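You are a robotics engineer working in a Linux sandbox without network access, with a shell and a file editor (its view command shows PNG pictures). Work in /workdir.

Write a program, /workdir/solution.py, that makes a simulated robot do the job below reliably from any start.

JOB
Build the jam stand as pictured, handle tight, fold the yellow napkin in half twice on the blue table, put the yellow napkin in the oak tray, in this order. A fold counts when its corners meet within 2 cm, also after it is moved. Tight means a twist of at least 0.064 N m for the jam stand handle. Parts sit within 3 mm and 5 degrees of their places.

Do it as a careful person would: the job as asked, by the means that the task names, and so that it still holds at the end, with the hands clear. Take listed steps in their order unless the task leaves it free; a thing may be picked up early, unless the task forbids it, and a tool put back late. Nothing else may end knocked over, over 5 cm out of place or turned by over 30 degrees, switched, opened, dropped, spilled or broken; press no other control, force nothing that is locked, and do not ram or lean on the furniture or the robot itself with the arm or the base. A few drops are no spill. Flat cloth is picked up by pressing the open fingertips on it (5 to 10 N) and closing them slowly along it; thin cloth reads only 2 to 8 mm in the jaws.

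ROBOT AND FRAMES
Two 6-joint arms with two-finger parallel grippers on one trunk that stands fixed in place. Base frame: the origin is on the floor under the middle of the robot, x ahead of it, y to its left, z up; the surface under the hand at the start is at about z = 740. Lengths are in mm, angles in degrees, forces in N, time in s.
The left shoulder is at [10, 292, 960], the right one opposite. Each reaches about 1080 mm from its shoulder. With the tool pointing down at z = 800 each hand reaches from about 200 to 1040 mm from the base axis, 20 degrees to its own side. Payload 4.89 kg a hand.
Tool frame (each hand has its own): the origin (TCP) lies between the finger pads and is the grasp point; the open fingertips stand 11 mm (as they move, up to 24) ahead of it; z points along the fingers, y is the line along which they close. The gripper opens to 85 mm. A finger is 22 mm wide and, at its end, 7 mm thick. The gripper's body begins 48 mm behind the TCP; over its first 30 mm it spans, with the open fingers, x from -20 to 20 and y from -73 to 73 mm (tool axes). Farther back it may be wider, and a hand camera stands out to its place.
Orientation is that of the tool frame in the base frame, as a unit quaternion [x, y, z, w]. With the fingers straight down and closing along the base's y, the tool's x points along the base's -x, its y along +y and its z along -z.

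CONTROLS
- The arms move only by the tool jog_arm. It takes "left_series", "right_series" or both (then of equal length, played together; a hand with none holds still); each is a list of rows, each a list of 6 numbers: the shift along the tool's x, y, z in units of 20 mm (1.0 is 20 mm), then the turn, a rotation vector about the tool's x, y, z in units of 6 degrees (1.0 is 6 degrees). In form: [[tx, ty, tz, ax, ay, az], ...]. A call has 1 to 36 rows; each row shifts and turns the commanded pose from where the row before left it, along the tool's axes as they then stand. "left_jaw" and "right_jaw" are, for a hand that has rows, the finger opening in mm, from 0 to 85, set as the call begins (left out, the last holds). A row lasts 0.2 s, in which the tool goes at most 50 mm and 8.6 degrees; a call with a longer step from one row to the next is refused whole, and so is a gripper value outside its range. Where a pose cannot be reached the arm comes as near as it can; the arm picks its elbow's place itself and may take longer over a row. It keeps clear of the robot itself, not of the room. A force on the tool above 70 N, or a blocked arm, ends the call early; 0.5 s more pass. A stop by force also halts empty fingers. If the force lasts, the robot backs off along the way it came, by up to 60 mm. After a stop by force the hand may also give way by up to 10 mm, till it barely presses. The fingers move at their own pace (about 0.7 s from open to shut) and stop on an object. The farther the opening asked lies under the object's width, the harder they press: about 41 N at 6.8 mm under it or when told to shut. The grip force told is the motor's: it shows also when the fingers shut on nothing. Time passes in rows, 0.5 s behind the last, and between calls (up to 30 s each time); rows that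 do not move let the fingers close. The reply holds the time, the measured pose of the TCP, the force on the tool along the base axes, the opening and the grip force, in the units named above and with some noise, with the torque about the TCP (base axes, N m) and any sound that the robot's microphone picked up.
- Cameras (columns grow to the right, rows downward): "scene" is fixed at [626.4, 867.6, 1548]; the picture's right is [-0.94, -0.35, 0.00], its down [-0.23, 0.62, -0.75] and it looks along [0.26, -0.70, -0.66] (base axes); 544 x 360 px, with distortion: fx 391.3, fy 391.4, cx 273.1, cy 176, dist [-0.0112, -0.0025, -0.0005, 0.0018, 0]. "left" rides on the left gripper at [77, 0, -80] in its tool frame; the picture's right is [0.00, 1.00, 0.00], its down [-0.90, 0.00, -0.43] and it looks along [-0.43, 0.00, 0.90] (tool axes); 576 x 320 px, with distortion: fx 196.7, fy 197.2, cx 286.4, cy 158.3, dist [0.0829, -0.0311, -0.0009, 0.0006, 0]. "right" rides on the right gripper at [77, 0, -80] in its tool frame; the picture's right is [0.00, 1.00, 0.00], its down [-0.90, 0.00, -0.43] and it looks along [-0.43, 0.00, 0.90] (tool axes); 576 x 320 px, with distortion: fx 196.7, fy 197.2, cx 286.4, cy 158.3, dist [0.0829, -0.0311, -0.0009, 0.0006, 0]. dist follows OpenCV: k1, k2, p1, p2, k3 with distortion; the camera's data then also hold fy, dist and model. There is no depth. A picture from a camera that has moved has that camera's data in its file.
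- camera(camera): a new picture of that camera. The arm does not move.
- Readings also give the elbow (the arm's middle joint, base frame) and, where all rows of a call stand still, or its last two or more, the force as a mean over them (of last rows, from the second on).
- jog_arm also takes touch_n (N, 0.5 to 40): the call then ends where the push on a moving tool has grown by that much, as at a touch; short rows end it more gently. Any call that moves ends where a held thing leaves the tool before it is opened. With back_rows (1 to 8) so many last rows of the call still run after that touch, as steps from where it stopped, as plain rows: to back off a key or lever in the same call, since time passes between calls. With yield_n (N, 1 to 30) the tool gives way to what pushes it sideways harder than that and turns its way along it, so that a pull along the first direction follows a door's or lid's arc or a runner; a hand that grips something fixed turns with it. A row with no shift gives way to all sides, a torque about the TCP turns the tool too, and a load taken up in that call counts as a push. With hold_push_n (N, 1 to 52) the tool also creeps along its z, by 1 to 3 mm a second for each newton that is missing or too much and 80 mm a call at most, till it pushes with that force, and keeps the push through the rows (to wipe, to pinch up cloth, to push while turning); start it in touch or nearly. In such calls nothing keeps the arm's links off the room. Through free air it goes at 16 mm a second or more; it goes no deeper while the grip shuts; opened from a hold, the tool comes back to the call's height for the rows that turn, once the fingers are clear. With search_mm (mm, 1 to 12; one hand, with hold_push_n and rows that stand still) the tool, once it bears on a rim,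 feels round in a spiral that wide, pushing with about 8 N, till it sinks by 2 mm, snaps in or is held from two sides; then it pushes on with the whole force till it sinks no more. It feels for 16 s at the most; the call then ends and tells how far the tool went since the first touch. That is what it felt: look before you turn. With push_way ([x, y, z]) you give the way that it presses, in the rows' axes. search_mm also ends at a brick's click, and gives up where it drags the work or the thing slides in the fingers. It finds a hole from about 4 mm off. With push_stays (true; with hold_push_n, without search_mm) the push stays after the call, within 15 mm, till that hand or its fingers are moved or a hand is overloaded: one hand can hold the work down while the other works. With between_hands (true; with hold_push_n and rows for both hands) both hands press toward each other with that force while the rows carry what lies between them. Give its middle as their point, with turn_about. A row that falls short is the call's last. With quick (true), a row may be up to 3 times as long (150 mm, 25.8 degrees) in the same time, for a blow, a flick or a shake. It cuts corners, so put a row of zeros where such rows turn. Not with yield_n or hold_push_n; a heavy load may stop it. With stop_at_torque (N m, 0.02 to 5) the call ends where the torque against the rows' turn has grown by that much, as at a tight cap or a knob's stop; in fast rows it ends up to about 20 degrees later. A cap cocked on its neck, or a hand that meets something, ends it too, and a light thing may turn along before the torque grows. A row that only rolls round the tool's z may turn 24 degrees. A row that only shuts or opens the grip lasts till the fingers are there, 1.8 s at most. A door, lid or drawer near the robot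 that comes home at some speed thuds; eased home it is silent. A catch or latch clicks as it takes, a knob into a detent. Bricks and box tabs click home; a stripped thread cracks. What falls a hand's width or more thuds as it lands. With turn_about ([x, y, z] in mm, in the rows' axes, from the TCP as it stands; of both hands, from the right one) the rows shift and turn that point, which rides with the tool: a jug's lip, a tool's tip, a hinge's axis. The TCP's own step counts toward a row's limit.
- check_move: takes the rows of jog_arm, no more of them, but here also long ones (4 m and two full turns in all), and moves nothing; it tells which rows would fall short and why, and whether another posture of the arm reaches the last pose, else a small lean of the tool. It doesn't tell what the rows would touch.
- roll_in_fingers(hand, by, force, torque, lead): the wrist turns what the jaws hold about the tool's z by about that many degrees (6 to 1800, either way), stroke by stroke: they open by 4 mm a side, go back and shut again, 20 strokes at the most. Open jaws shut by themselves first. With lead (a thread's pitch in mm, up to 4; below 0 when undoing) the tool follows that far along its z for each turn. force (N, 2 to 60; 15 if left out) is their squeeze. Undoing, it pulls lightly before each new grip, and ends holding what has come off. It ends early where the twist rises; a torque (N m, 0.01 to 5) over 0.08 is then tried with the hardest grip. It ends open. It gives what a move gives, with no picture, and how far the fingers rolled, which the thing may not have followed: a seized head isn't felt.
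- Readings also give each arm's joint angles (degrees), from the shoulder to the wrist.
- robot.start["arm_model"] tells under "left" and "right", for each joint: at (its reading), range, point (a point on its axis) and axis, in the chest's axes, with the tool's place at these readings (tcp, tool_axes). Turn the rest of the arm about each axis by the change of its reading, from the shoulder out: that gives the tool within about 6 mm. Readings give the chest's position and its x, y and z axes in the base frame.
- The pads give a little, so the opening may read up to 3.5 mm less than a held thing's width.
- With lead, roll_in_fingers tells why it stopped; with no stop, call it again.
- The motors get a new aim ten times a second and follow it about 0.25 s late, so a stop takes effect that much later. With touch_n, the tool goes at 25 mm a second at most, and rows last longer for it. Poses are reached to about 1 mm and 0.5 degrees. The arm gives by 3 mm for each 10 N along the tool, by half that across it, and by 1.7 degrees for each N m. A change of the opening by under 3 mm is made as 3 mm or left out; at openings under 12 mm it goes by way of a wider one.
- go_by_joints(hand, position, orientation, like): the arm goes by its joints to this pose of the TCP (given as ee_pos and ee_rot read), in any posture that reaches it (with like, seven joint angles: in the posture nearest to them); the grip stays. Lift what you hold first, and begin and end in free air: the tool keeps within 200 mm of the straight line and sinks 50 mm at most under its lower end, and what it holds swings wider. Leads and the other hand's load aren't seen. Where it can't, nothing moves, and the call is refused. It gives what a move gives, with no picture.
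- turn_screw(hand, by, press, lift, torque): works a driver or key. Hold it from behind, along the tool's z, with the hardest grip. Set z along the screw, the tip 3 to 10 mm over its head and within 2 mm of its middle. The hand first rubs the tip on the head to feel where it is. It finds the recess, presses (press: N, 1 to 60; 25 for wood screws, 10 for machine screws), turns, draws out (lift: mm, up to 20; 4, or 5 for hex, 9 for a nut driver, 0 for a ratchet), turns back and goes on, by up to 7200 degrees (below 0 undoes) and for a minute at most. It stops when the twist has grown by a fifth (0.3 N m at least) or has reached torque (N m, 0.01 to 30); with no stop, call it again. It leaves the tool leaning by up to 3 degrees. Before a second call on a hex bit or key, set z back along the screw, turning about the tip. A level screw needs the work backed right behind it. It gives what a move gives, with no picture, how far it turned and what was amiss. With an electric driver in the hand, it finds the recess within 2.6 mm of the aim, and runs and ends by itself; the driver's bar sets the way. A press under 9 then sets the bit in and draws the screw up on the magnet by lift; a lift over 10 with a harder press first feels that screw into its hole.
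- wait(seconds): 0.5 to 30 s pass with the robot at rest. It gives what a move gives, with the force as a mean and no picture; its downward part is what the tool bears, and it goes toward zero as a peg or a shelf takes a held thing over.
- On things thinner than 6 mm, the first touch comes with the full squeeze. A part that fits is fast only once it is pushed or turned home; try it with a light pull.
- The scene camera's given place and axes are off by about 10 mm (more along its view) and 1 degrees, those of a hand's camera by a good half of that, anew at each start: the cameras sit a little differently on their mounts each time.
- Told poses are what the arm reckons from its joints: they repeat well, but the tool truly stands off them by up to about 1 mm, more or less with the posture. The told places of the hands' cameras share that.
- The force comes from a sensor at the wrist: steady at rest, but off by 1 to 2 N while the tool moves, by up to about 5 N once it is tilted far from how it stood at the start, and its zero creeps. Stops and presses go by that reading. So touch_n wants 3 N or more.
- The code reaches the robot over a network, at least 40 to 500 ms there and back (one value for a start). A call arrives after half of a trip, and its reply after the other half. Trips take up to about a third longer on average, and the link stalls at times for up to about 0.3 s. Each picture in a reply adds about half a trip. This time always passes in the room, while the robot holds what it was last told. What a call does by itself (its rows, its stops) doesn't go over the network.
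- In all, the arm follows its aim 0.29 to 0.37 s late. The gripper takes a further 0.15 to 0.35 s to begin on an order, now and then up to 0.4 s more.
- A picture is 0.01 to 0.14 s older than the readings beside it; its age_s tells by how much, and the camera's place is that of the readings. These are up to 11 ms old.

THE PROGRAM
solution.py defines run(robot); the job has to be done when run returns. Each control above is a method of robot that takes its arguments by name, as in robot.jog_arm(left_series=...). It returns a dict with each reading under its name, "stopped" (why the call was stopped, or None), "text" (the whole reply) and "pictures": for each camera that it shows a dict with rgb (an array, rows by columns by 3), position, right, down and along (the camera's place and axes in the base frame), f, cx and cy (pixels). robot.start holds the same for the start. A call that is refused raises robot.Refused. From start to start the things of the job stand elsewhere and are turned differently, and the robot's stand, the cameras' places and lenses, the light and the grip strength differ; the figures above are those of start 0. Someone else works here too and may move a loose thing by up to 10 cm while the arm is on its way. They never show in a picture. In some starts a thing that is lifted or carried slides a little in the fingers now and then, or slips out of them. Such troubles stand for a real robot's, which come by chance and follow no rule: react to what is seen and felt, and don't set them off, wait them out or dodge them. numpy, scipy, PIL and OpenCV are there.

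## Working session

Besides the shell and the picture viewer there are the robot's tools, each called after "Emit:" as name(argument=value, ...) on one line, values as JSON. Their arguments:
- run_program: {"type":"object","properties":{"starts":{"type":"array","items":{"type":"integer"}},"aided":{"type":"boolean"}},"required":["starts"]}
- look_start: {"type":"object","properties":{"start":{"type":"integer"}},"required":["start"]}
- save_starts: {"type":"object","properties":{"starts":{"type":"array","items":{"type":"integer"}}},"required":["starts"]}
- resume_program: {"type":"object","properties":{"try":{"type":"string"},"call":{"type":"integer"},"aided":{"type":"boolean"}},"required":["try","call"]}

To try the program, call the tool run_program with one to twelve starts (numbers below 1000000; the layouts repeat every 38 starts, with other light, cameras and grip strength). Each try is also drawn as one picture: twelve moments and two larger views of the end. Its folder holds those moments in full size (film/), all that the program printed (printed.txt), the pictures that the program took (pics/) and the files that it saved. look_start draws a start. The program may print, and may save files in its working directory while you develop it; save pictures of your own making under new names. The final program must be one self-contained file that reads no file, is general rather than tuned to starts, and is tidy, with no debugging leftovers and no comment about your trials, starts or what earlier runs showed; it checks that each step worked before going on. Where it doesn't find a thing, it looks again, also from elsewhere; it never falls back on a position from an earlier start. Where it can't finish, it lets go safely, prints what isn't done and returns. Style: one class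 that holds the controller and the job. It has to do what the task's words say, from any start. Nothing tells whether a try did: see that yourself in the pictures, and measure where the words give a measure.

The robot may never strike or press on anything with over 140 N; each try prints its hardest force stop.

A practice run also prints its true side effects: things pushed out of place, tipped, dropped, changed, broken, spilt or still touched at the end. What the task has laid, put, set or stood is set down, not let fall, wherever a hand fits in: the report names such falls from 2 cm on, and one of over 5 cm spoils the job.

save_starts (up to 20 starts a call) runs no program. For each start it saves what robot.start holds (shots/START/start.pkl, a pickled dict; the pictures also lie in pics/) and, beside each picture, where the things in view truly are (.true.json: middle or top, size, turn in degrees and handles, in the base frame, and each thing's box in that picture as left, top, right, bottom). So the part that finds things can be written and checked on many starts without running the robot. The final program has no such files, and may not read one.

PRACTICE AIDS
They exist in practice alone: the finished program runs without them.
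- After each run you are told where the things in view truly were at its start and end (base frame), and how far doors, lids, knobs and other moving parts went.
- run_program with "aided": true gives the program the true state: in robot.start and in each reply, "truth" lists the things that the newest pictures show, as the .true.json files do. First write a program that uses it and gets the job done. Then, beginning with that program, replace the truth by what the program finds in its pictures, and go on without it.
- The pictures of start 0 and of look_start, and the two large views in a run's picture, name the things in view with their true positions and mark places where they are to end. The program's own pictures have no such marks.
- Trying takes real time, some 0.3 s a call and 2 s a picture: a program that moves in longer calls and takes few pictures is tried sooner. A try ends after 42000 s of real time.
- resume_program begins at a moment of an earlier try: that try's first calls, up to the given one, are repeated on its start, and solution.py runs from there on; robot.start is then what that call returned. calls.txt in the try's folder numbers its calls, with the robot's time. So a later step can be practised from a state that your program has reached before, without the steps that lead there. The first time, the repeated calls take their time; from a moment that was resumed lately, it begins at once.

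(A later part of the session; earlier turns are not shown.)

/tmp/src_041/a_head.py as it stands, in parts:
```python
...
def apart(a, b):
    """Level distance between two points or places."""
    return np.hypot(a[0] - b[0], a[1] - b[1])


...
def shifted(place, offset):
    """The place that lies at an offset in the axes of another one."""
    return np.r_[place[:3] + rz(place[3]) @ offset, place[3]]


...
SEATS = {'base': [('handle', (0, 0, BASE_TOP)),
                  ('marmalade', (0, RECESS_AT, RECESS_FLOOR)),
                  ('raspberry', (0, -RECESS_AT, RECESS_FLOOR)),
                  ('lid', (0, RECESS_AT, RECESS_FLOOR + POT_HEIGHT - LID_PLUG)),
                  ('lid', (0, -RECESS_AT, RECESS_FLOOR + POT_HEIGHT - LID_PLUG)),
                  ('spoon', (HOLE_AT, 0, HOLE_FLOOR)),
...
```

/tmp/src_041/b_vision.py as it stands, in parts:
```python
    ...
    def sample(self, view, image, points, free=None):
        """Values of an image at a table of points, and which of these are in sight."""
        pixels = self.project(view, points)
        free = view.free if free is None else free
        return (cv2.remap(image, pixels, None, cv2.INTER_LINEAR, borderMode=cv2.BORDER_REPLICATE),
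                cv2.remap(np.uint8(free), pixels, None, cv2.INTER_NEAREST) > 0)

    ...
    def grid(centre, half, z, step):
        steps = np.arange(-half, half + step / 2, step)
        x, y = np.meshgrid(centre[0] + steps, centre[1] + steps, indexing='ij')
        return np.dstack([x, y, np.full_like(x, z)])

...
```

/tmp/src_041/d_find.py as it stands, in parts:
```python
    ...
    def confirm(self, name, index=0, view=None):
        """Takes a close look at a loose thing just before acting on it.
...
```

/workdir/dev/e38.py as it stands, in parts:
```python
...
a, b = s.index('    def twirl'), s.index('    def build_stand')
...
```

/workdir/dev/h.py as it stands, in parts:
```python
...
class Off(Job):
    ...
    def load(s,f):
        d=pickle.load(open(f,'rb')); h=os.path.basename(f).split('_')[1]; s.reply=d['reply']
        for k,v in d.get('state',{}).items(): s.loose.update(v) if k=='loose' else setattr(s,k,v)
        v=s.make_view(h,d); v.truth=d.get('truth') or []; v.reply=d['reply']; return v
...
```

```bash
cd /workdir/dev; cat > v56.py <<'E'
from h import *
from PIL import Image
out=[]
for pat in ('037_start2033/p085','037_start2033/p103','037_start2033/p147','034_start2020/p141'):
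    f=glob.glob('/workdir/runs/'+pat+'*')[0]
    j=Off(); v=j.load(f); place=j.confirm('base',view=v)
    due=min((shifted(place,o) for n,o in SEATS['base'] if n=='spoon'),key=lambda d:apart(d,v.eye))
    print(due,v.eye,[(t['centre'],t['yaw'],t.get('tilt')) for t in v.truth if t['name']=='jam spoon'])
    points=j.grid(due,30,due[2]+99,0.25); col=[np.uint8(np.clip(j.sample(v,v.rgb,points)[0],0,255))]
    for c in ('glow','tint'):
        image=cv2.GaussianBlur(j.sample(v,v.contrasts[c],points)[0],(0,0),2); col.append(np.uint8(np.dstack([(image-image.min())/np.ptp(image)*255]*3)))
    out.append(np.vstack(col))
Image.fromarray(np.hstack(out)).save('/tmp/a.png')
E
python v56.py; grep -n "STANCE\|HITCH" ../runs/037_start2033/log.txt | cut -c1-150 | head -20
```

```text
[ 717.94 -311.37  746.     -3.06] [ 730.28 -308.15  956.55] [([717.0, -310.0, 804.0], -165.0, 0), ([653.0, -307.0, 804.0], -93.0, 0)]
[ 653.71 -308.07  746.     -2.71] [ 665.9  -305.65  957.1 ] [([717.0, -310.0, 804.0], -165.0, 0), ([654.0, -307.0, 804.0], -141.0, 0)]
[ 653.7  -307.98  746.     -2.78] [ 665.68 -304.97  956.55] [([718.0, -310.0, 804.0], 87.0, 0), ([654.0, -308.0, 804.0], 179.0, 0)]
[ 638.32 -302.99  746.      2.24] [ 643.76 -304.17  955.36] []
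79:   STANCE block (-26, 0, 6) -0.0 off [ 0.2 -0.9] yaw -0.3 z [746.0, 862.0] tilt 0 off [-0.2 -0.4] yaw 0.1 z [740.0, 771.0] tilt 0
108:   STANCE block (26, 0, 6) -0.0 off [-0.5 -0.2] yaw -0.4 z [746.0, 862.0] tilt 0 off [-0.3 -0.4] yaw 0.1 z [740.0, 771.0] tilt 0
137:   STANCE base (32, 0, 6) -0.0 off [ 1.  -0.3] yaw 0.0 z [746.0, 862.0] tilt 0 off [-0.  -0.6] yaw 0.0 z [740.0, 771.0] tilt 0
148:   STANCE base (32, 0, 6) 0.0 off [ 1.  -1.4] yaw 71.9 z [746.0, 862.0] tilt 0 off [ 0.  -0.7] yaw -0.1 z [740.0, 771.0] tilt 0
159:   STANCE base (32, 0, 6) 0.0 off [ 0.9 -1.4] yaw 72.0 z [746.0, 862.0] tilt 0 off [-0.  -0.7] yaw -0.0 z [740.0, 771.0] tilt 0
163:   STANCE base (-32, 0, 6) -0.0 off [ 0.9 -1.1] yaw 0.2 z [746.0, 862.0] tilt 0 off [-0.2 -0.6] yaw 0.2 z [740.0, 771.0] tilt 0
174:   STANCE base (-32, 0, 6) -26.4 off [-0.3 -1.1] yaw 48.3 z [746.0, 862.0] tilt 0 off [-0.3 -0.6] yaw 0.3 z [740.0, 771.0] tilt 0
178:HITCH Hitch('stopped in row 2 (right hand): the held thing left the tool; the commanded pose is now the measured one')
193:   STANCE base (32, 0, 6) 0.0 off [ 0.8 -1.5] yaw 72.1 z [746.0, 862.0] tilt 0 off [-0.2 -0.9] yaw 0.1 z [740.0, 771.0] tilt 0
204:   STANCE base (32, 0, 6) 70.6 off [-0.3 -1.5] yaw -72.0 z [746.0, 862.0] tilt 1 off [-0.3 -0.9] yaw 0.0 z [740.0, 771.0] tilt 0
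214:   STANCE base (32, 0, 6) 0.0 off [ 0.6 -1.5] yaw -0.0 z [746.0, 862.0] tilt 1 off [-0.3 -0.8] yaw -0.0 z [740.0, 771.0] tilt 0
225:   STANCE base (32, 0, 6) 71.2 off [-0.3 -0.6] yaw -72.0 z [746.0, 862.0] tilt 0 off [-0.2 -0.9] yaw 0.0 z [740.0, 771.0] tilt 0
235:   STANCE base (32, 0, 6) -0.0 off [-0.2 -1.5] yaw -0.0 z [746.0, 862.0] tilt 0 off [-0.2 -0.8] yaw -0.0 z [740.0, 771.0] tilt 0
239:   STANCE base (-32, 0, 6) 0.0 off [-0.3  0. ] yaw 88.2 z [746.0, 862.0] tilt 0 off [-0.3 -0.5] yaw 0.2 z [740.0, 771.0] tilt 0
250:   STANCE base (-32, 0, 6) -32.5 off [-0.4 -1.1] yaw 36.3 z [746.0, 862.0] tilt 0 off [-0.5 -0.6] yaw 0.3 z [740.0, 771.0] tilt 0
260:   STANCE base (-32, 0, 6) -4.8 off [ 0.7 -0.2] yaw 3.3 z [746.0, 862.0] tilt 0 off [-0.3 -0.7] yaw 0.3 z [740.0, 771.0] tilt 0
270:   STANCE base (-32, 0, 6) -0.0 off [ 0.8 -1.2] yaw -1.6 z [746.0, 862.0] tilt 0 off [-0.3 -0.7] yaw 0.4 z [740.0, 771.0] tilt 0
281:   STANCE base (-32, 0, 6) -29.3 off [-0.4 -1.2] yaw 42.4 z [746.0, 862.0] tilt 0 off [-0.4 -0.7] yaw 0.4 z [740.0, 771.0] tilt 0
291:   STANCE base (-32, 0, 6) -12.2 off [ 0.7 -1. ] yaw 14.4 z [746.0, 862.0] tilt 0 off [-0.4 -0.5] yaw 0.4 z [740.0, 771.0] tilt 0
301:   STANCE base (-32, 0, 6) -4.0 off [ 0.6 -1. ] yaw 2.3 z [746.0, 862.0] tilt 0 off [-0.4 -0.5] yaw 0.3 z [740.0, 771.0] tilt 0
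```

View /tmp/a.png

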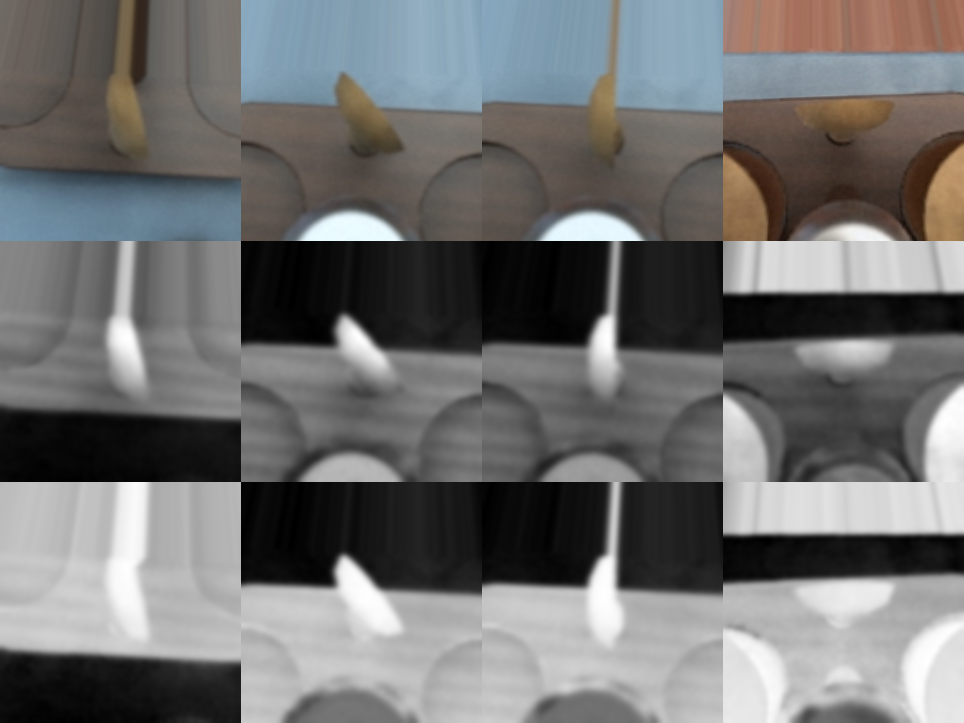

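```bash
cd /workdir; ls; wc -l src/*.py; cat dev/build.sh; cat src/a_head.py src/b_vision.py
```

```text
__pycache__
ctr
dev
pics
runs
shots
solution.py
src
start0
view
  171 src/a_head.py
  300 src/b_vision.py
  177 src/c_move.py
  139 src/d_find.py
  346 src/e_stand.py
  185 src/f_napkin.py
   13 src/g_run.py
    4 src/z_end.py
 1335 total
#!/bin/bash
cd /workdir
if [ "$1" = final ]; then cat src/*.py > solution.py; else cat src/[a-y]_*.py dev/probe.py > solution.py; fi
python -m py_compile solution.py && wc -l solution.py
"""Builds the jam stand, folds the napkin in half twice and lays it in the tray.

Lengths are in mm, angles in degrees, forces in N. The place of a thing is [x, y, z, yaw],
with z at its foot. The pose of a hand is (position of the TCP, rotation matrix).
"""
from contextlib import suppress
from types import SimpleNamespace

import cv2
import numpy as np
from scipy.ndimage import gaussian_filter, gaussian_filter1d
from scipy.optimize import least_squares
from scipy.spatial.transform import Rotation, Slerp

TABLE = 740.0
UP = np.array([0.0, 0.0, 1.0])
DOWN = np.diag([-1.0, 1.0, -1.0])
CAMERA = np.array([77.0, 0.0, -80.0])
CAMERA_AXES = np.array([[0.0, 1.0, 0.0], [-0.9, 0.0, -0.43], [-0.43, 0.0, 0.9]])
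HANDS = ('left', 'right')
SIDE = {'left': 1, 'right': -1}
STILL = [0.0] * 6
# How far the arm gives: for each N along the tool's axes, and for each N m.
GIVE, TWIST_GIVE = (0.15, 0.15, 0.3), 1.7


def turn_by(vector):
    return Rotation.from_rotvec(vector, degrees=True).as_matrix()


def spin(axis, angle):
    return turn_by(unit(axis) * angle)


def rx(angle):
    return spin((1, 0, 0), angle)


def ry(angle):
    return spin((0, 1, 0), angle)


def rz(angle):
    return spin((0, 0, 1), angle)


def unit(vector):
    return np.asarray(vector, float) / np.linalg.norm(vector, axis=-1, keepdims=True)


def apart(a, b):
    """Level distance between two points or places."""
    return np.hypot(a[0] - b[0], a[1] - b[1])


def askew(R, S):
    """Angle between two turns."""
    return np.degrees(Rotation.from_matrix(R.T @ S).magnitude())


def wrap(angle, period):
    return (angle + period / 2) % period - period / 2


def shifted(place, offset):
    """The place that lies at an offset in the axes of another one."""
    return np.r_[place[:3] + rz(place[3]) @ offset, place[3]]


def solid(*levels, straight=(0, 0)):
    """Corners of a convex body from (height, radius) levels, round or with straight sides."""
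    return np.array([rz(90 * quarter + angle)[:, 0] * radius + (x * straight[0] / 2, y * straight[1] / 2, height)
                     for height, radius in levels
                     for quarter, (x, y) in enumerate(((1, 1), (-1, 1), (-1, -1), (1, -1)))
                     for angle in range(0, 91, 10)])


def shape(bodies, colour, contrast, level, period=0, face=None):
    """A thing to look for: its convex bodies, its colour, the contrast that shows its outline best, the
    height of its widest part, its symmetry in yaw and, if only one face stands out, the bodies of that face."""
    return SimpleNamespace(bodies=bodies, colour=colour, contrast=contrast, level=level, period=period,
                           face=face or bodies)


def lying(middle, slope, height, grip, width, pitch):
    """How a part lies: where its middle is from its foot, the slope and the height of its axis. And how it is
    taken to be stood up: how far from its foot, its width there, and the angle between it and the fingers."""
    return SimpleNamespace(middle=middle, slope=slope, height=height, grip=grip, width=width, pitch=pitch)


def laid(bodies, name):
    """The bodies of a part that lies along x, with its middle at the origin and its foot toward -x."""
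    part = LYING[name]
    return [(body - part.middle * UP) @ ry(90 - part.slope).T + part.height * UP for body in bodies]


# The parts and their number. The base is long in y, the spoon block in x.
PARTS = {'base': 1, 'block': 1, 'handle': 1, 'marmalade': 1, 'raspberry': 1, 'lid': 2, 'spoon': 2}
BASE_TOP, RECESS_FLOOR, HOLE_FLOOR, STUD, THREAD = 22, 13, 6, 9, 3
RECESS_AT, HOLE_AT, BLOCK_HOLE_AT, POT_HEIGHT, LID_PLUG, KNOB_AT = 53, 32, 26, 60, 6, 111
HANDLE = [solid((0, 8), (11, 8), (18, 5)), solid((18, 5), (93, 5)), solid((93, 5), (99, 14), (112, 14), (116, 9))]
OVAL = solid(*[(99 - 17 * np.cos(angle), 12.2 * np.sin(angle)) for angle in np.linspace(0, np.pi, 9)])
SPOON = [solid((0, 4.5), (45, 6), (64, 5.8), (84, 3.7)), np.c_[0.6 * np.maximum(OVAL[:, 0], 0) - 3.6, OVAL[:, 1:]]]
POT, JAM = [solid((0, 28), (POT_HEIGHT, 28))], [solid((4, 24), (44, 24))]
LID = [solid((LID_PLUG, 28), (9, 28)), solid((0, 9), (27, 9), (29, 6))]

# The seats of the parts, those of the base in the order of the leaflet, and how deep they are.
SEATS = {'base': [('handle', (0, 0, BASE_TOP)),
                  ('marmalade', (0, RECESS_AT, RECESS_FLOOR)),
                  ('raspberry', (0, -RECESS_AT, RECESS_FLOOR)),
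                  ('lid', (0, RECESS_AT, RECESS_FLOOR + POT_HEIGHT - LID_PLUG)),
                  ('lid', (0, -RECESS_AT, RECESS_FLOOR + POT_HEIGHT - LID_PLUG)),
                  ('spoon', (HOLE_AT, 0, HOLE_FLOOR)),
                  ('spoon', (-HOLE_AT, 0, HOLE_FLOOR))],
         'block': [('spoon', (-BLOCK_HOLE_AT, 0, HOLE_FLOOR)),
                   ('spoon', (BLOCK_HOLE_AT, 0, HOLE_FLOOR))]}
DEPTHS = {'handle': STUD - THREAD, 'marmalade': BASE_TOP - RECESS_FLOOR, 'raspberry': BASE_TOP - RECESS_FLOOR,
          'lid': LID_PLUG, 'spoon': BASE_TOP - HOLE_FLOOR}

# How standing parts are taken: height of the grip, opening before it, width in the jaws.
GRIPS = {'marmalade': (57, 72, 56), 'raspberry': (57, 72, 56), 'lid': (39, 35, 17.6), 'spoon': (106, 40, 23.7)}
LYING = {'handle': lying(58, 3.4, 11.3, 70, 9.7, 72), 'spoon': lying(58, 0, 6, 60, 11.7, 72),
         'marmalade': lying(24, 0, 28, 38, 56, 45), 'raspberry': lying(24, 0, 28, 38, 56, 45)}

SHAPES = {
    'base': shape([solid((2, 45), (4, 47), (19, 47), (BASE_TOP, 45), straight=(0, 92))], 'walnut', 'dark', 22, 180),
    'block': shape([solid((0, 1), (22, 1), straight=(98, 38))], 'ash', 'tint', 22, 180),
    'handle': shape(HANDLE, 'steel', 'odd', 112),
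    'marmalade': shape(POT, 'marmalade', 'red glow', 44, face=[solid((44, 24))]),
    'raspberry': shape(POT, 'raspberry', 'red glow', 44, face=[solid((44, 24))]),
    'lid': shape(LID, 'beech', 'glow', 9),
    'spoon': shape(SPOON, 'beech', 'glow', 99, 180),
    'lying handle': shape(laid(HANDLE, 'handle'), 'steel', 'odd', 11, 360),
    'lying marmalade': shape(laid(POT, 'marmalade'), 'marmalade', 'red', 28, 360, laid(JAM, 'marmalade')),
    'lying raspberry': shape(laid(POT, 'raspberry'), 'raspberry', 'red', 28, 360, laid(JAM, 'raspberry')),
    'lying spoon': shape(laid(SPOON, 'spoon'), 'beech', 'tint', 6, 360),
    'tray': shape([solid((0, 18), (35, 22), straight=(216, 216))], 'oak', 'tint', 35, 90),
}
# The shapes in which each part may be found loose on the table.
FORMS = {part: [part] * (part not in ('handle', 'spoon')) + ['lying ' + part] * (part in LYING) for part in PARTS}

# The napkin is pinched with this opening, so far inside its hem, which takes up so much of its length.
PINCH, PINCH_INSET, GATHER = 42, 9, 16
# Its corners are laid so far over the table's edge. There all layers are taken, so far from the hem and from the table.
OVERHANG, INSET, EDGE_GAP = 16, 15, 2.5

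# Spots of the table over which the right hand looks for the parts.
LOOKOUTS = [(745, -340), (900, -400), (720, -500), (900, -200), (680, -200), (780, -40)]


class Job:
    """The controller of both arms and the job that they do."""

    class Hitch(Exception):
        """A step did not go as it should."""

    def __init__(self, robot):
        self.robot = robot
        self.reply = robot.start
        self.aim = {hand: self.pose(hand) for hand in HANDS}
        self.idle_wrench = {hand: self.wrench(hand) for hand in HANDS}
        self.mounting = {hand: np.zeros(6) for hand in HANDS}
        self.blue = {}
        self.loose = {form: [] for forms in FORMS.values() for form in forms}
        self.riders = {'base': [], 'block': list(SEATS['block'])}
        self.held = None
        self.tight = False
        self.napkin = None
        self.table_edge = None
        self.crest = None

    # ---- Seeing ----

    def look(self, hand):
        return self.make_view(hand, self.robot.camera(camera=hand)['pictures'][hand])

    def make_view(self, hand, picture):
        """A picture with its camera, the pixels not hidden by the fingers and its colour classes."""
        view = SimpleNamespace(
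            rgb=picture['rgb'].astype(np.float32), lens=picture['dist'],
            focal=np.array([picture['f'], picture['fy']]), centre=np.array([picture['cx'], picture['cy']]),
            told=(np.array(picture['position']), np.array([picture[k] for k in ('right', 'down', 'along')]).T))
        self.mount(view, self.mounting[hand])
        view.free = ~self.cover(view, self.fingers(hand))
        self.classify(hand, view)
        return view

    def fingers(self, hand):
        """Convex bodies round the fingers of a hand as they now stand."""
        p, R = self.pose(hand)
        half, tip = self.width(hand) / 2, self.tip(self.width(hand))
        pad = [(14, half - 3, tip + 4), (14, half + 12, tip + 4), (16, half - 4, tip - 45), (16, half + 22, tip - 45)]
        links = [(18, half - 4, tip - 38), (18, half + 26, tip - 30), (22, 0, -52), (22, half + 42, -42)]
        return [p + np.array([(edge * x, side * y, z) for x, y, z in corners for edge in (1, -1)]) @ R.T
                for corners in (pad, links) for side in (1, -1)]

    def classify(self, hand, view):
        """Sorts the pixels by their colour against that of the blue table, allowing for red lost by overexposure."""
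        smooth = cv2.GaussianBlur(view.rgb, (0, 0), 0.7)
        logs, clipped = np.log(smooth + 8), smooth > 248
        tones = np.dstack([logs[..., 0] - logs[..., 2], logs[..., 0] - logs[..., 1], logs.mean(2)])
        view.blank = clipped[..., 0] & clipped[..., 2]
        if hand not in self.blue:
            found, seen = self.sample(view, tones, self.grid(view.eye, 450, TABLE, 8), view.free & ~clipped[..., 2])
            found = found[seen & (found[..., 0] > -0.7)]
            self.blue[hand] = np.median(found[found[:, 0] < np.percentile(found[:, 0], 8) + 0.12], 0)
        blue = self.blue[hand]
        warm, red, light = np.moveaxis(tones - blue, 2, 0)
        r, g, b = np.moveaxis((view.rgb + 8) * np.float32(np.exp([-blue[0], blue[1] - blue[0], 0])), 2, 0)
        scale, tint = np.float32(np.exp(blue[2])), np.tanh(np.log(r / b) / 0.6)
        around = (np.float32(cv2.medianBlur(np.uint8(tint * 120 + 128), 61)) - 128) / 120
        view.contrasts = {'tint': tint, 'odd': np.tanh((tint - around) / 0.22), 'glow': (r - b) / scale,
                          'dark': -b / scale, 'red': np.log(r / g), 'red glow': (r - g) / scale}
        lost = clipped[..., 0] * np.maximum((warm - red) / 0.54 - warm, 0)
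        plain, restored = self.colours(warm, red, light), self.colours(warm + lost, red + lost, light)
        view.colours = {name: np.float32(plain[name] | restored[name]) for name in plain}

    @staticmethod
    def colours(warm, red, light):
        """Masks of the materials, from the logs of red over blue, of red over green and of the brightness."""
        return {
            'table': abs(warm) < 0.25,
            'steel': (warm > 0.1) & (warm < 0.36) & (light > -0.6),
            'walnut': (warm > 0.36) & (warm < 1) & (red > 0.52 * warm) & (red < 0.8 * warm) & (light < 0.25),
            'marmalade': ((warm > 1.2) & (red > 0.55) & (red < 0.62 * warm)
                          | (warm > 0.5) & (red > 0.55 * warm) & (red < 0.8 * warm) & (light > 0.05)),
            'raspberry': (warm > 0.3) & (red > 0.82 * warm),
            'beech': (warm > 0.62) & (warm < 1.02) & (abs(red - 0.46 * warm) < 0.045),
            'ash': (warm > 0.42) & (warm < 0.95) & (abs(red - 0.47 * warm) < 0.045),
            'oak': (warm > 0.72) & (warm < 1.3) & (abs(red - 0.435 * warm) < 0.055),
            'yellow': (warm > 0.8) & (red < 0.16 + 0.2 * warm),
            'cloth': (warm > 0.33) & (red < 0.16 + 0.2 * warm) & (light > -0.6)}

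    @staticmethod
    def mount(view, error):
        """Places the camera of a view, given the shift and turn by which it is off its told place."""
        view.eye = view.told[0] + view.told[1] @ error[:3]
        view.axes = view.told[1] @ turn_by(error[3:])

    @staticmethod
    def project(view, points):
        """Pixels of points in the base frame; far outside the picture where they can't be in it."""
        local = (points - view.eye) @ view.axes
        x, y = np.moveaxis(local[..., :2] / np.maximum(local[..., 2:], 1), -1, 0)
        k1, k2, p1, p2, k3 = view.lens
        r = np.minimum(x * x + y * y, 2.8)
        gain = 1 + r * (k1 + r * (k2 + r * k3))
        bent = np.stack([x * gain + 2 * p1 * x * y + p2 * (r + 2 * x * x),
                         y * gain + 2 * p2 * x * y + p1 * (r + 2 * y * y)], -1)
        return np.clip(bent * view.focal + view.centre, -9999, 9999).astype(np.float32)

    def cover(self, view, bodies):
        """The pixels that convex bodies cover."""
        mask = np.zeros(view.rgb.shape[:2], np.uint8)
        for body in bodies:
            cv2.fillConvexPoly(mask, cv2.convexHull(np.int32(self.project(view, body) * 8)), 1, shift=3)
        return mask > 0

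    def sample(self, view, image, points, free=None):
        """Values of an image at a table of points, and which of these are in sight."""
        pixels = self.project(view, points)
        free = view.free if free is None else free
        return (cv2.remap(image, pixels, None, cv2.INTER_LINEAR, borderMode=cv2.BORDER_REPLICATE),
                cv2.remap(np.uint8(free), pixels, None, cv2.INTER_NEAREST) > 0)

    @staticmethod
    def grid(centre, half, z, step):
        steps = np.arange(-half, half + step / 2, step)
        x, y = np.meshgrid(centre[0] + steps, centre[1] + steps, indexing='ij')
        return np.dstack([x, y, np.full_like(x, z)])

    @staticmethod
    def placed(bodies, place):
        return [body @ rz(place[3]).T + place[:3] for body in bodies]

    def outline(self, view, bodies):
        """Points all round the silhouettes of convex bodies, with their outward normals."""
        points, normals = [], []
        for body in bodies:
            local = (body - view.eye) @ view.axes
            flat = np.float32(local[:, :2] / local[:, 2:] * view.focal)
            hull = cv2.convexHull(flat, returnPoints=False)[:, 0]
            hull = np.r_[hull, hull[0]]
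            run = np.r_[0, np.cumsum(np.linalg.norm(np.diff(flat[hull], axis=0), axis=1))]
            stops = np.arange(1, run[-1], max(2, run[-1] / 200))
            before, at, after = (np.transpose([np.interp(stops + d, run, c) for c in body[hull].T]) for d in (-1, 0, 1))
            normal = unit(np.cross(after - before, at - view.eye))
            points.append(at)
            normals.append(normal * np.sign(((at - body.mean(0)) * normal).sum(1))[:, None])
        return np.vstack(points), np.vstack(normals)

    def fit(self, view, name, guess, hidden=(), play=(20, 20, 0, 20), reach=7):
        """Moves a shape onto the edges in a view.

        hidden: bodies that may stand in front of it. play: how far each number of the guess may be off.
        Returns the place, the share of the outline that is in sight, and the share of that on an edge.
        """
        kind, place, grow = SHAPES[name], np.array(guess, float), 0.0
        free = view.free & (cv2.dilate(np.uint8(self.cover(view, hidden)), np.ones((5, 5), np.uint8)) == 0)
        image = view.contrasts[kind.contrast]
        stiff = 4 / np.maximum(np.r_[np.multiply(play, (1, 1, 1, kind.period > 0)), 1], 1e-3) ** 2
        for span in (reach, reach / 2 + 1, 3, 2.5):
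            bodies = self.placed(kind.face, place)
            if ((np.vstack(bodies) - view.eye) @ view.axes[:, 2]).min() < 20:
                return place, 0.0, 0.0
            points, normals = self.outline(view, bodies)
            pixel = np.linalg.norm(points - view.eye, axis=1).mean() / view.focal[0]
            margin, count = 10, int(4 * span / pixel) + 1
            offsets = np.arange(-count - margin, count + margin + 1) * pixel / 4 + grow
            values, seen = self.sample(view, image, points[:, None] + offsets[:, None] * normals[:, None], free)
            outer = self.sample(view, image, (points + 2 * pixel * normals)[None], ~self.cover(view, bodies))[1][0]
            inner = ~outer & self.sample(view, image, points[None], np.ones_like(free))[1][0]
            seen = seen.all(1) & outer
            sight = seen.sum() / max((~inner).sum(), 1)
            if seen.sum() < 12:
                return place, 0.0, 0.0
            fall = -gaussian_filter1d(values[seen], 3, axis=1, order=1)[:, margin:-margin]
            best, sharp = fall.argmax(1), fall.max(1)
            real = (best > 0) & (best < 2 * count) & (sharp > max(0.25 * np.median(sharp), 0.006))
            if real.sum() < 10:
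                return place, sight, 0.0
            off, normals, arms = offsets[margin + best[real]], normals[seen][real], points[seen][real] - place[:3]
            rates = np.c_[normals, np.radians(np.cross(arms, normals)[:, 2]), np.ones(len(off))]
            weights = np.ones(len(off))
            for k in range(8):
                change = np.linalg.solve(rates.T * weights @ rates + np.diag(stiff),
                                         rates.T * weights @ off - stiff * np.r_[place - guess, 0])
                miss = off - rates @ change
                weights = 1 / (1 + (miss / max(0.4 * pixel, span / 2 ** k)) ** 2)
            place, grow = place + change[:4], np.clip(change[4], -2, 2)
        return place, sight, (abs(miss + change[4] - grow) < max(0.8, 0.8 * pixel)).sum() / seen.sum()

    def candidates(self, view, name, centre, reach, z=TABLE):
        """Rough places, with scores, where a patch of a thing's colour has its form."""
        kind = SHAPES[name]
        size = np.linalg.norm(np.vstack(kind.face)[:, :2], axis=1).max()
        step = max(2.0, size / 40)
        half = int((size + 12) / step) + 1
        points = self.grid(centre, reach + size, z + kind.level, step)
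        own, seen = self.sample(view, view.colours[kind.colour], points)
        seen = np.float32(seen)
        rim = cv2.getStructuringElement(cv2.MORPH_ELLIPSE, (2 * int(max(10 / step, 3)) + 1,) * 2)
        yaws, scores = np.arange(0, max(kind.period, 1), 6), []

        def share(kernel):
            total, count = (cv2.filter2D(image, -1, kernel / kernel.sum(), borderType=cv2.BORDER_CONSTANT)
                            for image in (own * seen, seen))
            return total / np.maximum(count, 0.7)

        for yaw in yaws:
            inside = np.zeros((2 * half + 1,) * 2, np.uint8)
            for body in self.placed(kind.face, np.array([0, 0, 0, yaw])):
                cv2.fillConvexPoly(inside, cv2.convexHull(np.int32((body[:, 1::-1] / step + half) * 8)), 1, shift=3)
            scores.append(share(inside) - share(cv2.dilate(inside, rim) - inside))
        score, turn, found = np.max(scores, 0), yaws[np.argmax(scores, 0)], []
        score[abs(points[..., :2] - centre[:2]).max(2) > reach] = 0
        while score.max() > 0.27 and len(found) < 4:
            at = np.unravel_index(score.argmax(), score.shape)
            found.append((np.r_[points[at], turn[at]] - [0, 0, kind.level, 0], score[at]))
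            score[np.linalg.norm(points - points[at], axis=2) < min(1.5 * size, 60)] = 0
        return found

    def bowl(self, view, due, contrast):
        """The place of a spoon's bowl straight below the camera, or the due place if that is unclear.

        The two ends of its patch give its line, the bulge between them tells its back from its hollow.
        """
        points = self.grid(due, 30, due[2] + SHAPES['spoon'].level, 0.25)
        image = cv2.GaussianBlur(self.sample(view, view.contrasts[contrast], points)[0], (0, 0), 2)
        near = np.linalg.norm(points[..., :2] - due[:2], axis=2) < 14
        peak, found = np.unravel_index((cv2.GaussianBlur(image, (0, 0), 8) * near).argmax(), image.shape), []
        for level in np.linspace(np.percentile(image, 75), image[peak], 30):
            labels = cv2.connectedComponents(np.uint8(image >= level))[1]
            patch = points[labels == labels[peak]][:, :2]
            across, along = (patch @ np.linalg.eigh(np.cov(patch.T, bias=True))[1]).T
            ends = along.min(), along.max()
            if 21 < np.ptp(along) < 28 and np.ptp(across) < 16:
                a, b = (patch[abs(along - end) < 6].mean(0) for end in ends)
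                yaw = due[3] + wrap(np.degrees(np.arctan2(a[0] - b[0], b[1] - a[1])) - due[3], 180)
                bulge = patch.mean(0) - np.mean([patch[abs(along - end) < 3].mean(0) for end in ends], 0)
                found.append(np.r_[(a + b) / 2, due[2], yaw + 180 * (bulge @ rz(yaw)[:2, 0] < -0.25)])
        return found[len(found) // 2] if found else due

    def from_above(self, views, colour, points):
        """For points on a level, the share of the views that see a colour there, and how many see them."""
        votes, count = np.zeros((2,) + points.shape[:2])
        for view in views:
            values, seen = self.sample(view, view.colours[colour], points, view.free & ~view.blank)
            seen &= np.linalg.norm(points - view.eye, axis=2) < 2.2 * (view.eye[2] - points[..., 2])
            votes += values * seen
            count += seen
        return votes / np.maximum(count, 1), count

    def cloth(self, views, centre, z=TABLE + 2):
        """The napkin as it lies: the points that it covers, the rectangle round them, and if it is all in sight."""
        points = self.grid(centre, 420, z, 1.5)
        share, count = self.from_above(views, 'cloth', points)
        mask = np.uint8((share > 0.5) & (points[..., 0] > (self.table_edge or 0)))
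        narrow, wide = (cv2.morphologyEx(mask, cv2.MORPH_CLOSE, np.ones((size, size), np.uint8)) for size in (3, 17))
        mask = narrow | wide & (cv2.dilate(np.uint8(count == 0), np.ones((5, 5), np.uint8)))
        labels = cv2.connectedComponents(cv2.morphologyEx(mask, cv2.MORPH_OPEN, np.ones((5, 5), np.uint8)))[1]
        yellow = np.bincount(labels.ravel(), (self.from_above(views, 'yellow', points)[0] * (labels > 0)).ravel())
        if yellow.max() < 300:
            return None
        mask = labels == yellow.argmax()
        border = (cv2.dilate(np.uint8(mask), np.ones((5, 5), np.uint8)) > 0) & ~mask
        covered = points[mask][:, :2]
        yaws = wrap(cv2.minAreaRect(np.float32(covered))[2], 90) + np.arange(-1, 1, 0.1)
        boxes = [(yaw, *np.percentile(covered @ rz(yaw)[:2, :2], [0.2, 99.8], axis=0)) for yaw in yaws]
        yaw, low, high = min(boxes, key=lambda box: (box[2] - box[1]).sum())
        return SimpleNamespace(points=covered, centre=rz(yaw) @ np.r_[(low + high) / 2, z], yaw=yaw,
                               size=(high - low) / 0.996, whole=(count[border] > 0).mean() > 0.97)

    def sightings(self, views, centre, z, search):
        """Directions, in each camera's axes, toward patches of the napkin's check that three views or more show."""
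        points, half, tops, rows = self.grid(centre, 220, z, 1.0), 20, [], []
        for view in views:
            top, seen = self.sample(view, np.log((view.rgb[..., 2] + 20) / (view.rgb[..., 0] + 20)), points)
            rays = points - view.eye
            seen &= (rays @ view.axes[:, 2]) * np.linalg.norm(rays, axis=2) / -rays[..., 2] < 520
            tops.append((cv2.GaussianBlur(top, (0, 0), 1.5), seen))
        for i, j in np.mgrid[33:408:24, 33:408:24].reshape(2, -1).T:
            wide = np.s_[i - half - search:i + half + search + 1, j - half - search:j + half + search + 1]
            showing = [k for k, (_, seen) in enumerate(tops) if seen[wide].all()]
            if len(showing) < 3:
                continue
            patch, row = tops[showing[0]][0][i - half:i + half + 1, j - half:j + half + 1], np.zeros((len(views), 3))
            if patch.std() < 0.08:
                continue
            for k in showing:
                score = cv2.matchTemplate(tops[k][0][wide], patch, cv2.TM_CCOEFF_NORMED)
                a, b = np.unravel_index(score.argmax(), score.shape)
                if score[a, b] > 0.8 and min(a, b) > 0 and max(a, b) < 2 * search:
                    fine = [(c[0] - c[2]) / (2 * (c[0] - 2 * c[1] + c[2]))
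                            for c in (score[a - 1:a + 2, b], score[a, b - 1:b + 2])]
                    point = points[i, j] + np.r_[np.add((a, b), fine) - search, 0]
                    row[k] = unit((point - views[k].eye) @ views[k].axes)
            if row.any(1).sum() >= 3:
                rows.append(row)
        return np.array(rows)

    def solve_mounting(self, views, centre):
        """The camera's error at which the sightings of all views meet, or None if they don't."""
        def misses(error):
            for view in views:
                self.mount(view, error)
            eyes = np.array([view.eye for view in views])
            rays = np.einsum('kab,nkb->nka', np.array([view.axes for view in views]), sightings)
            across = (np.eye(3) - rays[..., None] * rays[..., None, :]) * used[..., None, None]
            meet = np.linalg.solve(across.sum(1), np.einsum('nkab,kb->na', across, eyes)[..., None])[..., 0]
            return np.einsum('nkab,nkb->nka', across, meet[:, None] - eyes)[used], np.median(meet[:, 2])

        def dissent(error):
            for view in views:
                self.mount(view, error)
            share, count = self.from_above(views, 'cloth', self.grid(centre, 260, z, 6))
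            return (share * (1 - share) * count).sum()

        z, tilts = TABLE + 1, np.arange(-3.75, 4, 0.75)
        error = min((np.array([0, 0, 0, a, b, 0]) for a in tilts for b in tilts), key=dissent)
        dissent(error)
        for search in (13, 5, 3):
            sightings = self.sightings(views, centre, z, search)
            if len(sightings) < 15:
                return None
            used = sightings.any(2)
            error = least_squares(lambda e: np.r_[misses(e)[0].ravel(), e / [6, 6, 6, 0.6, 0.6, 0.6]],
                                  error, loss='soft_l1', f_scale=0.5).x
            miss, z = misses(error)
        return error if np.median(np.linalg.norm(miss, axis=1)) < 0.4 and abs(z - TABLE) < 5 else None
```

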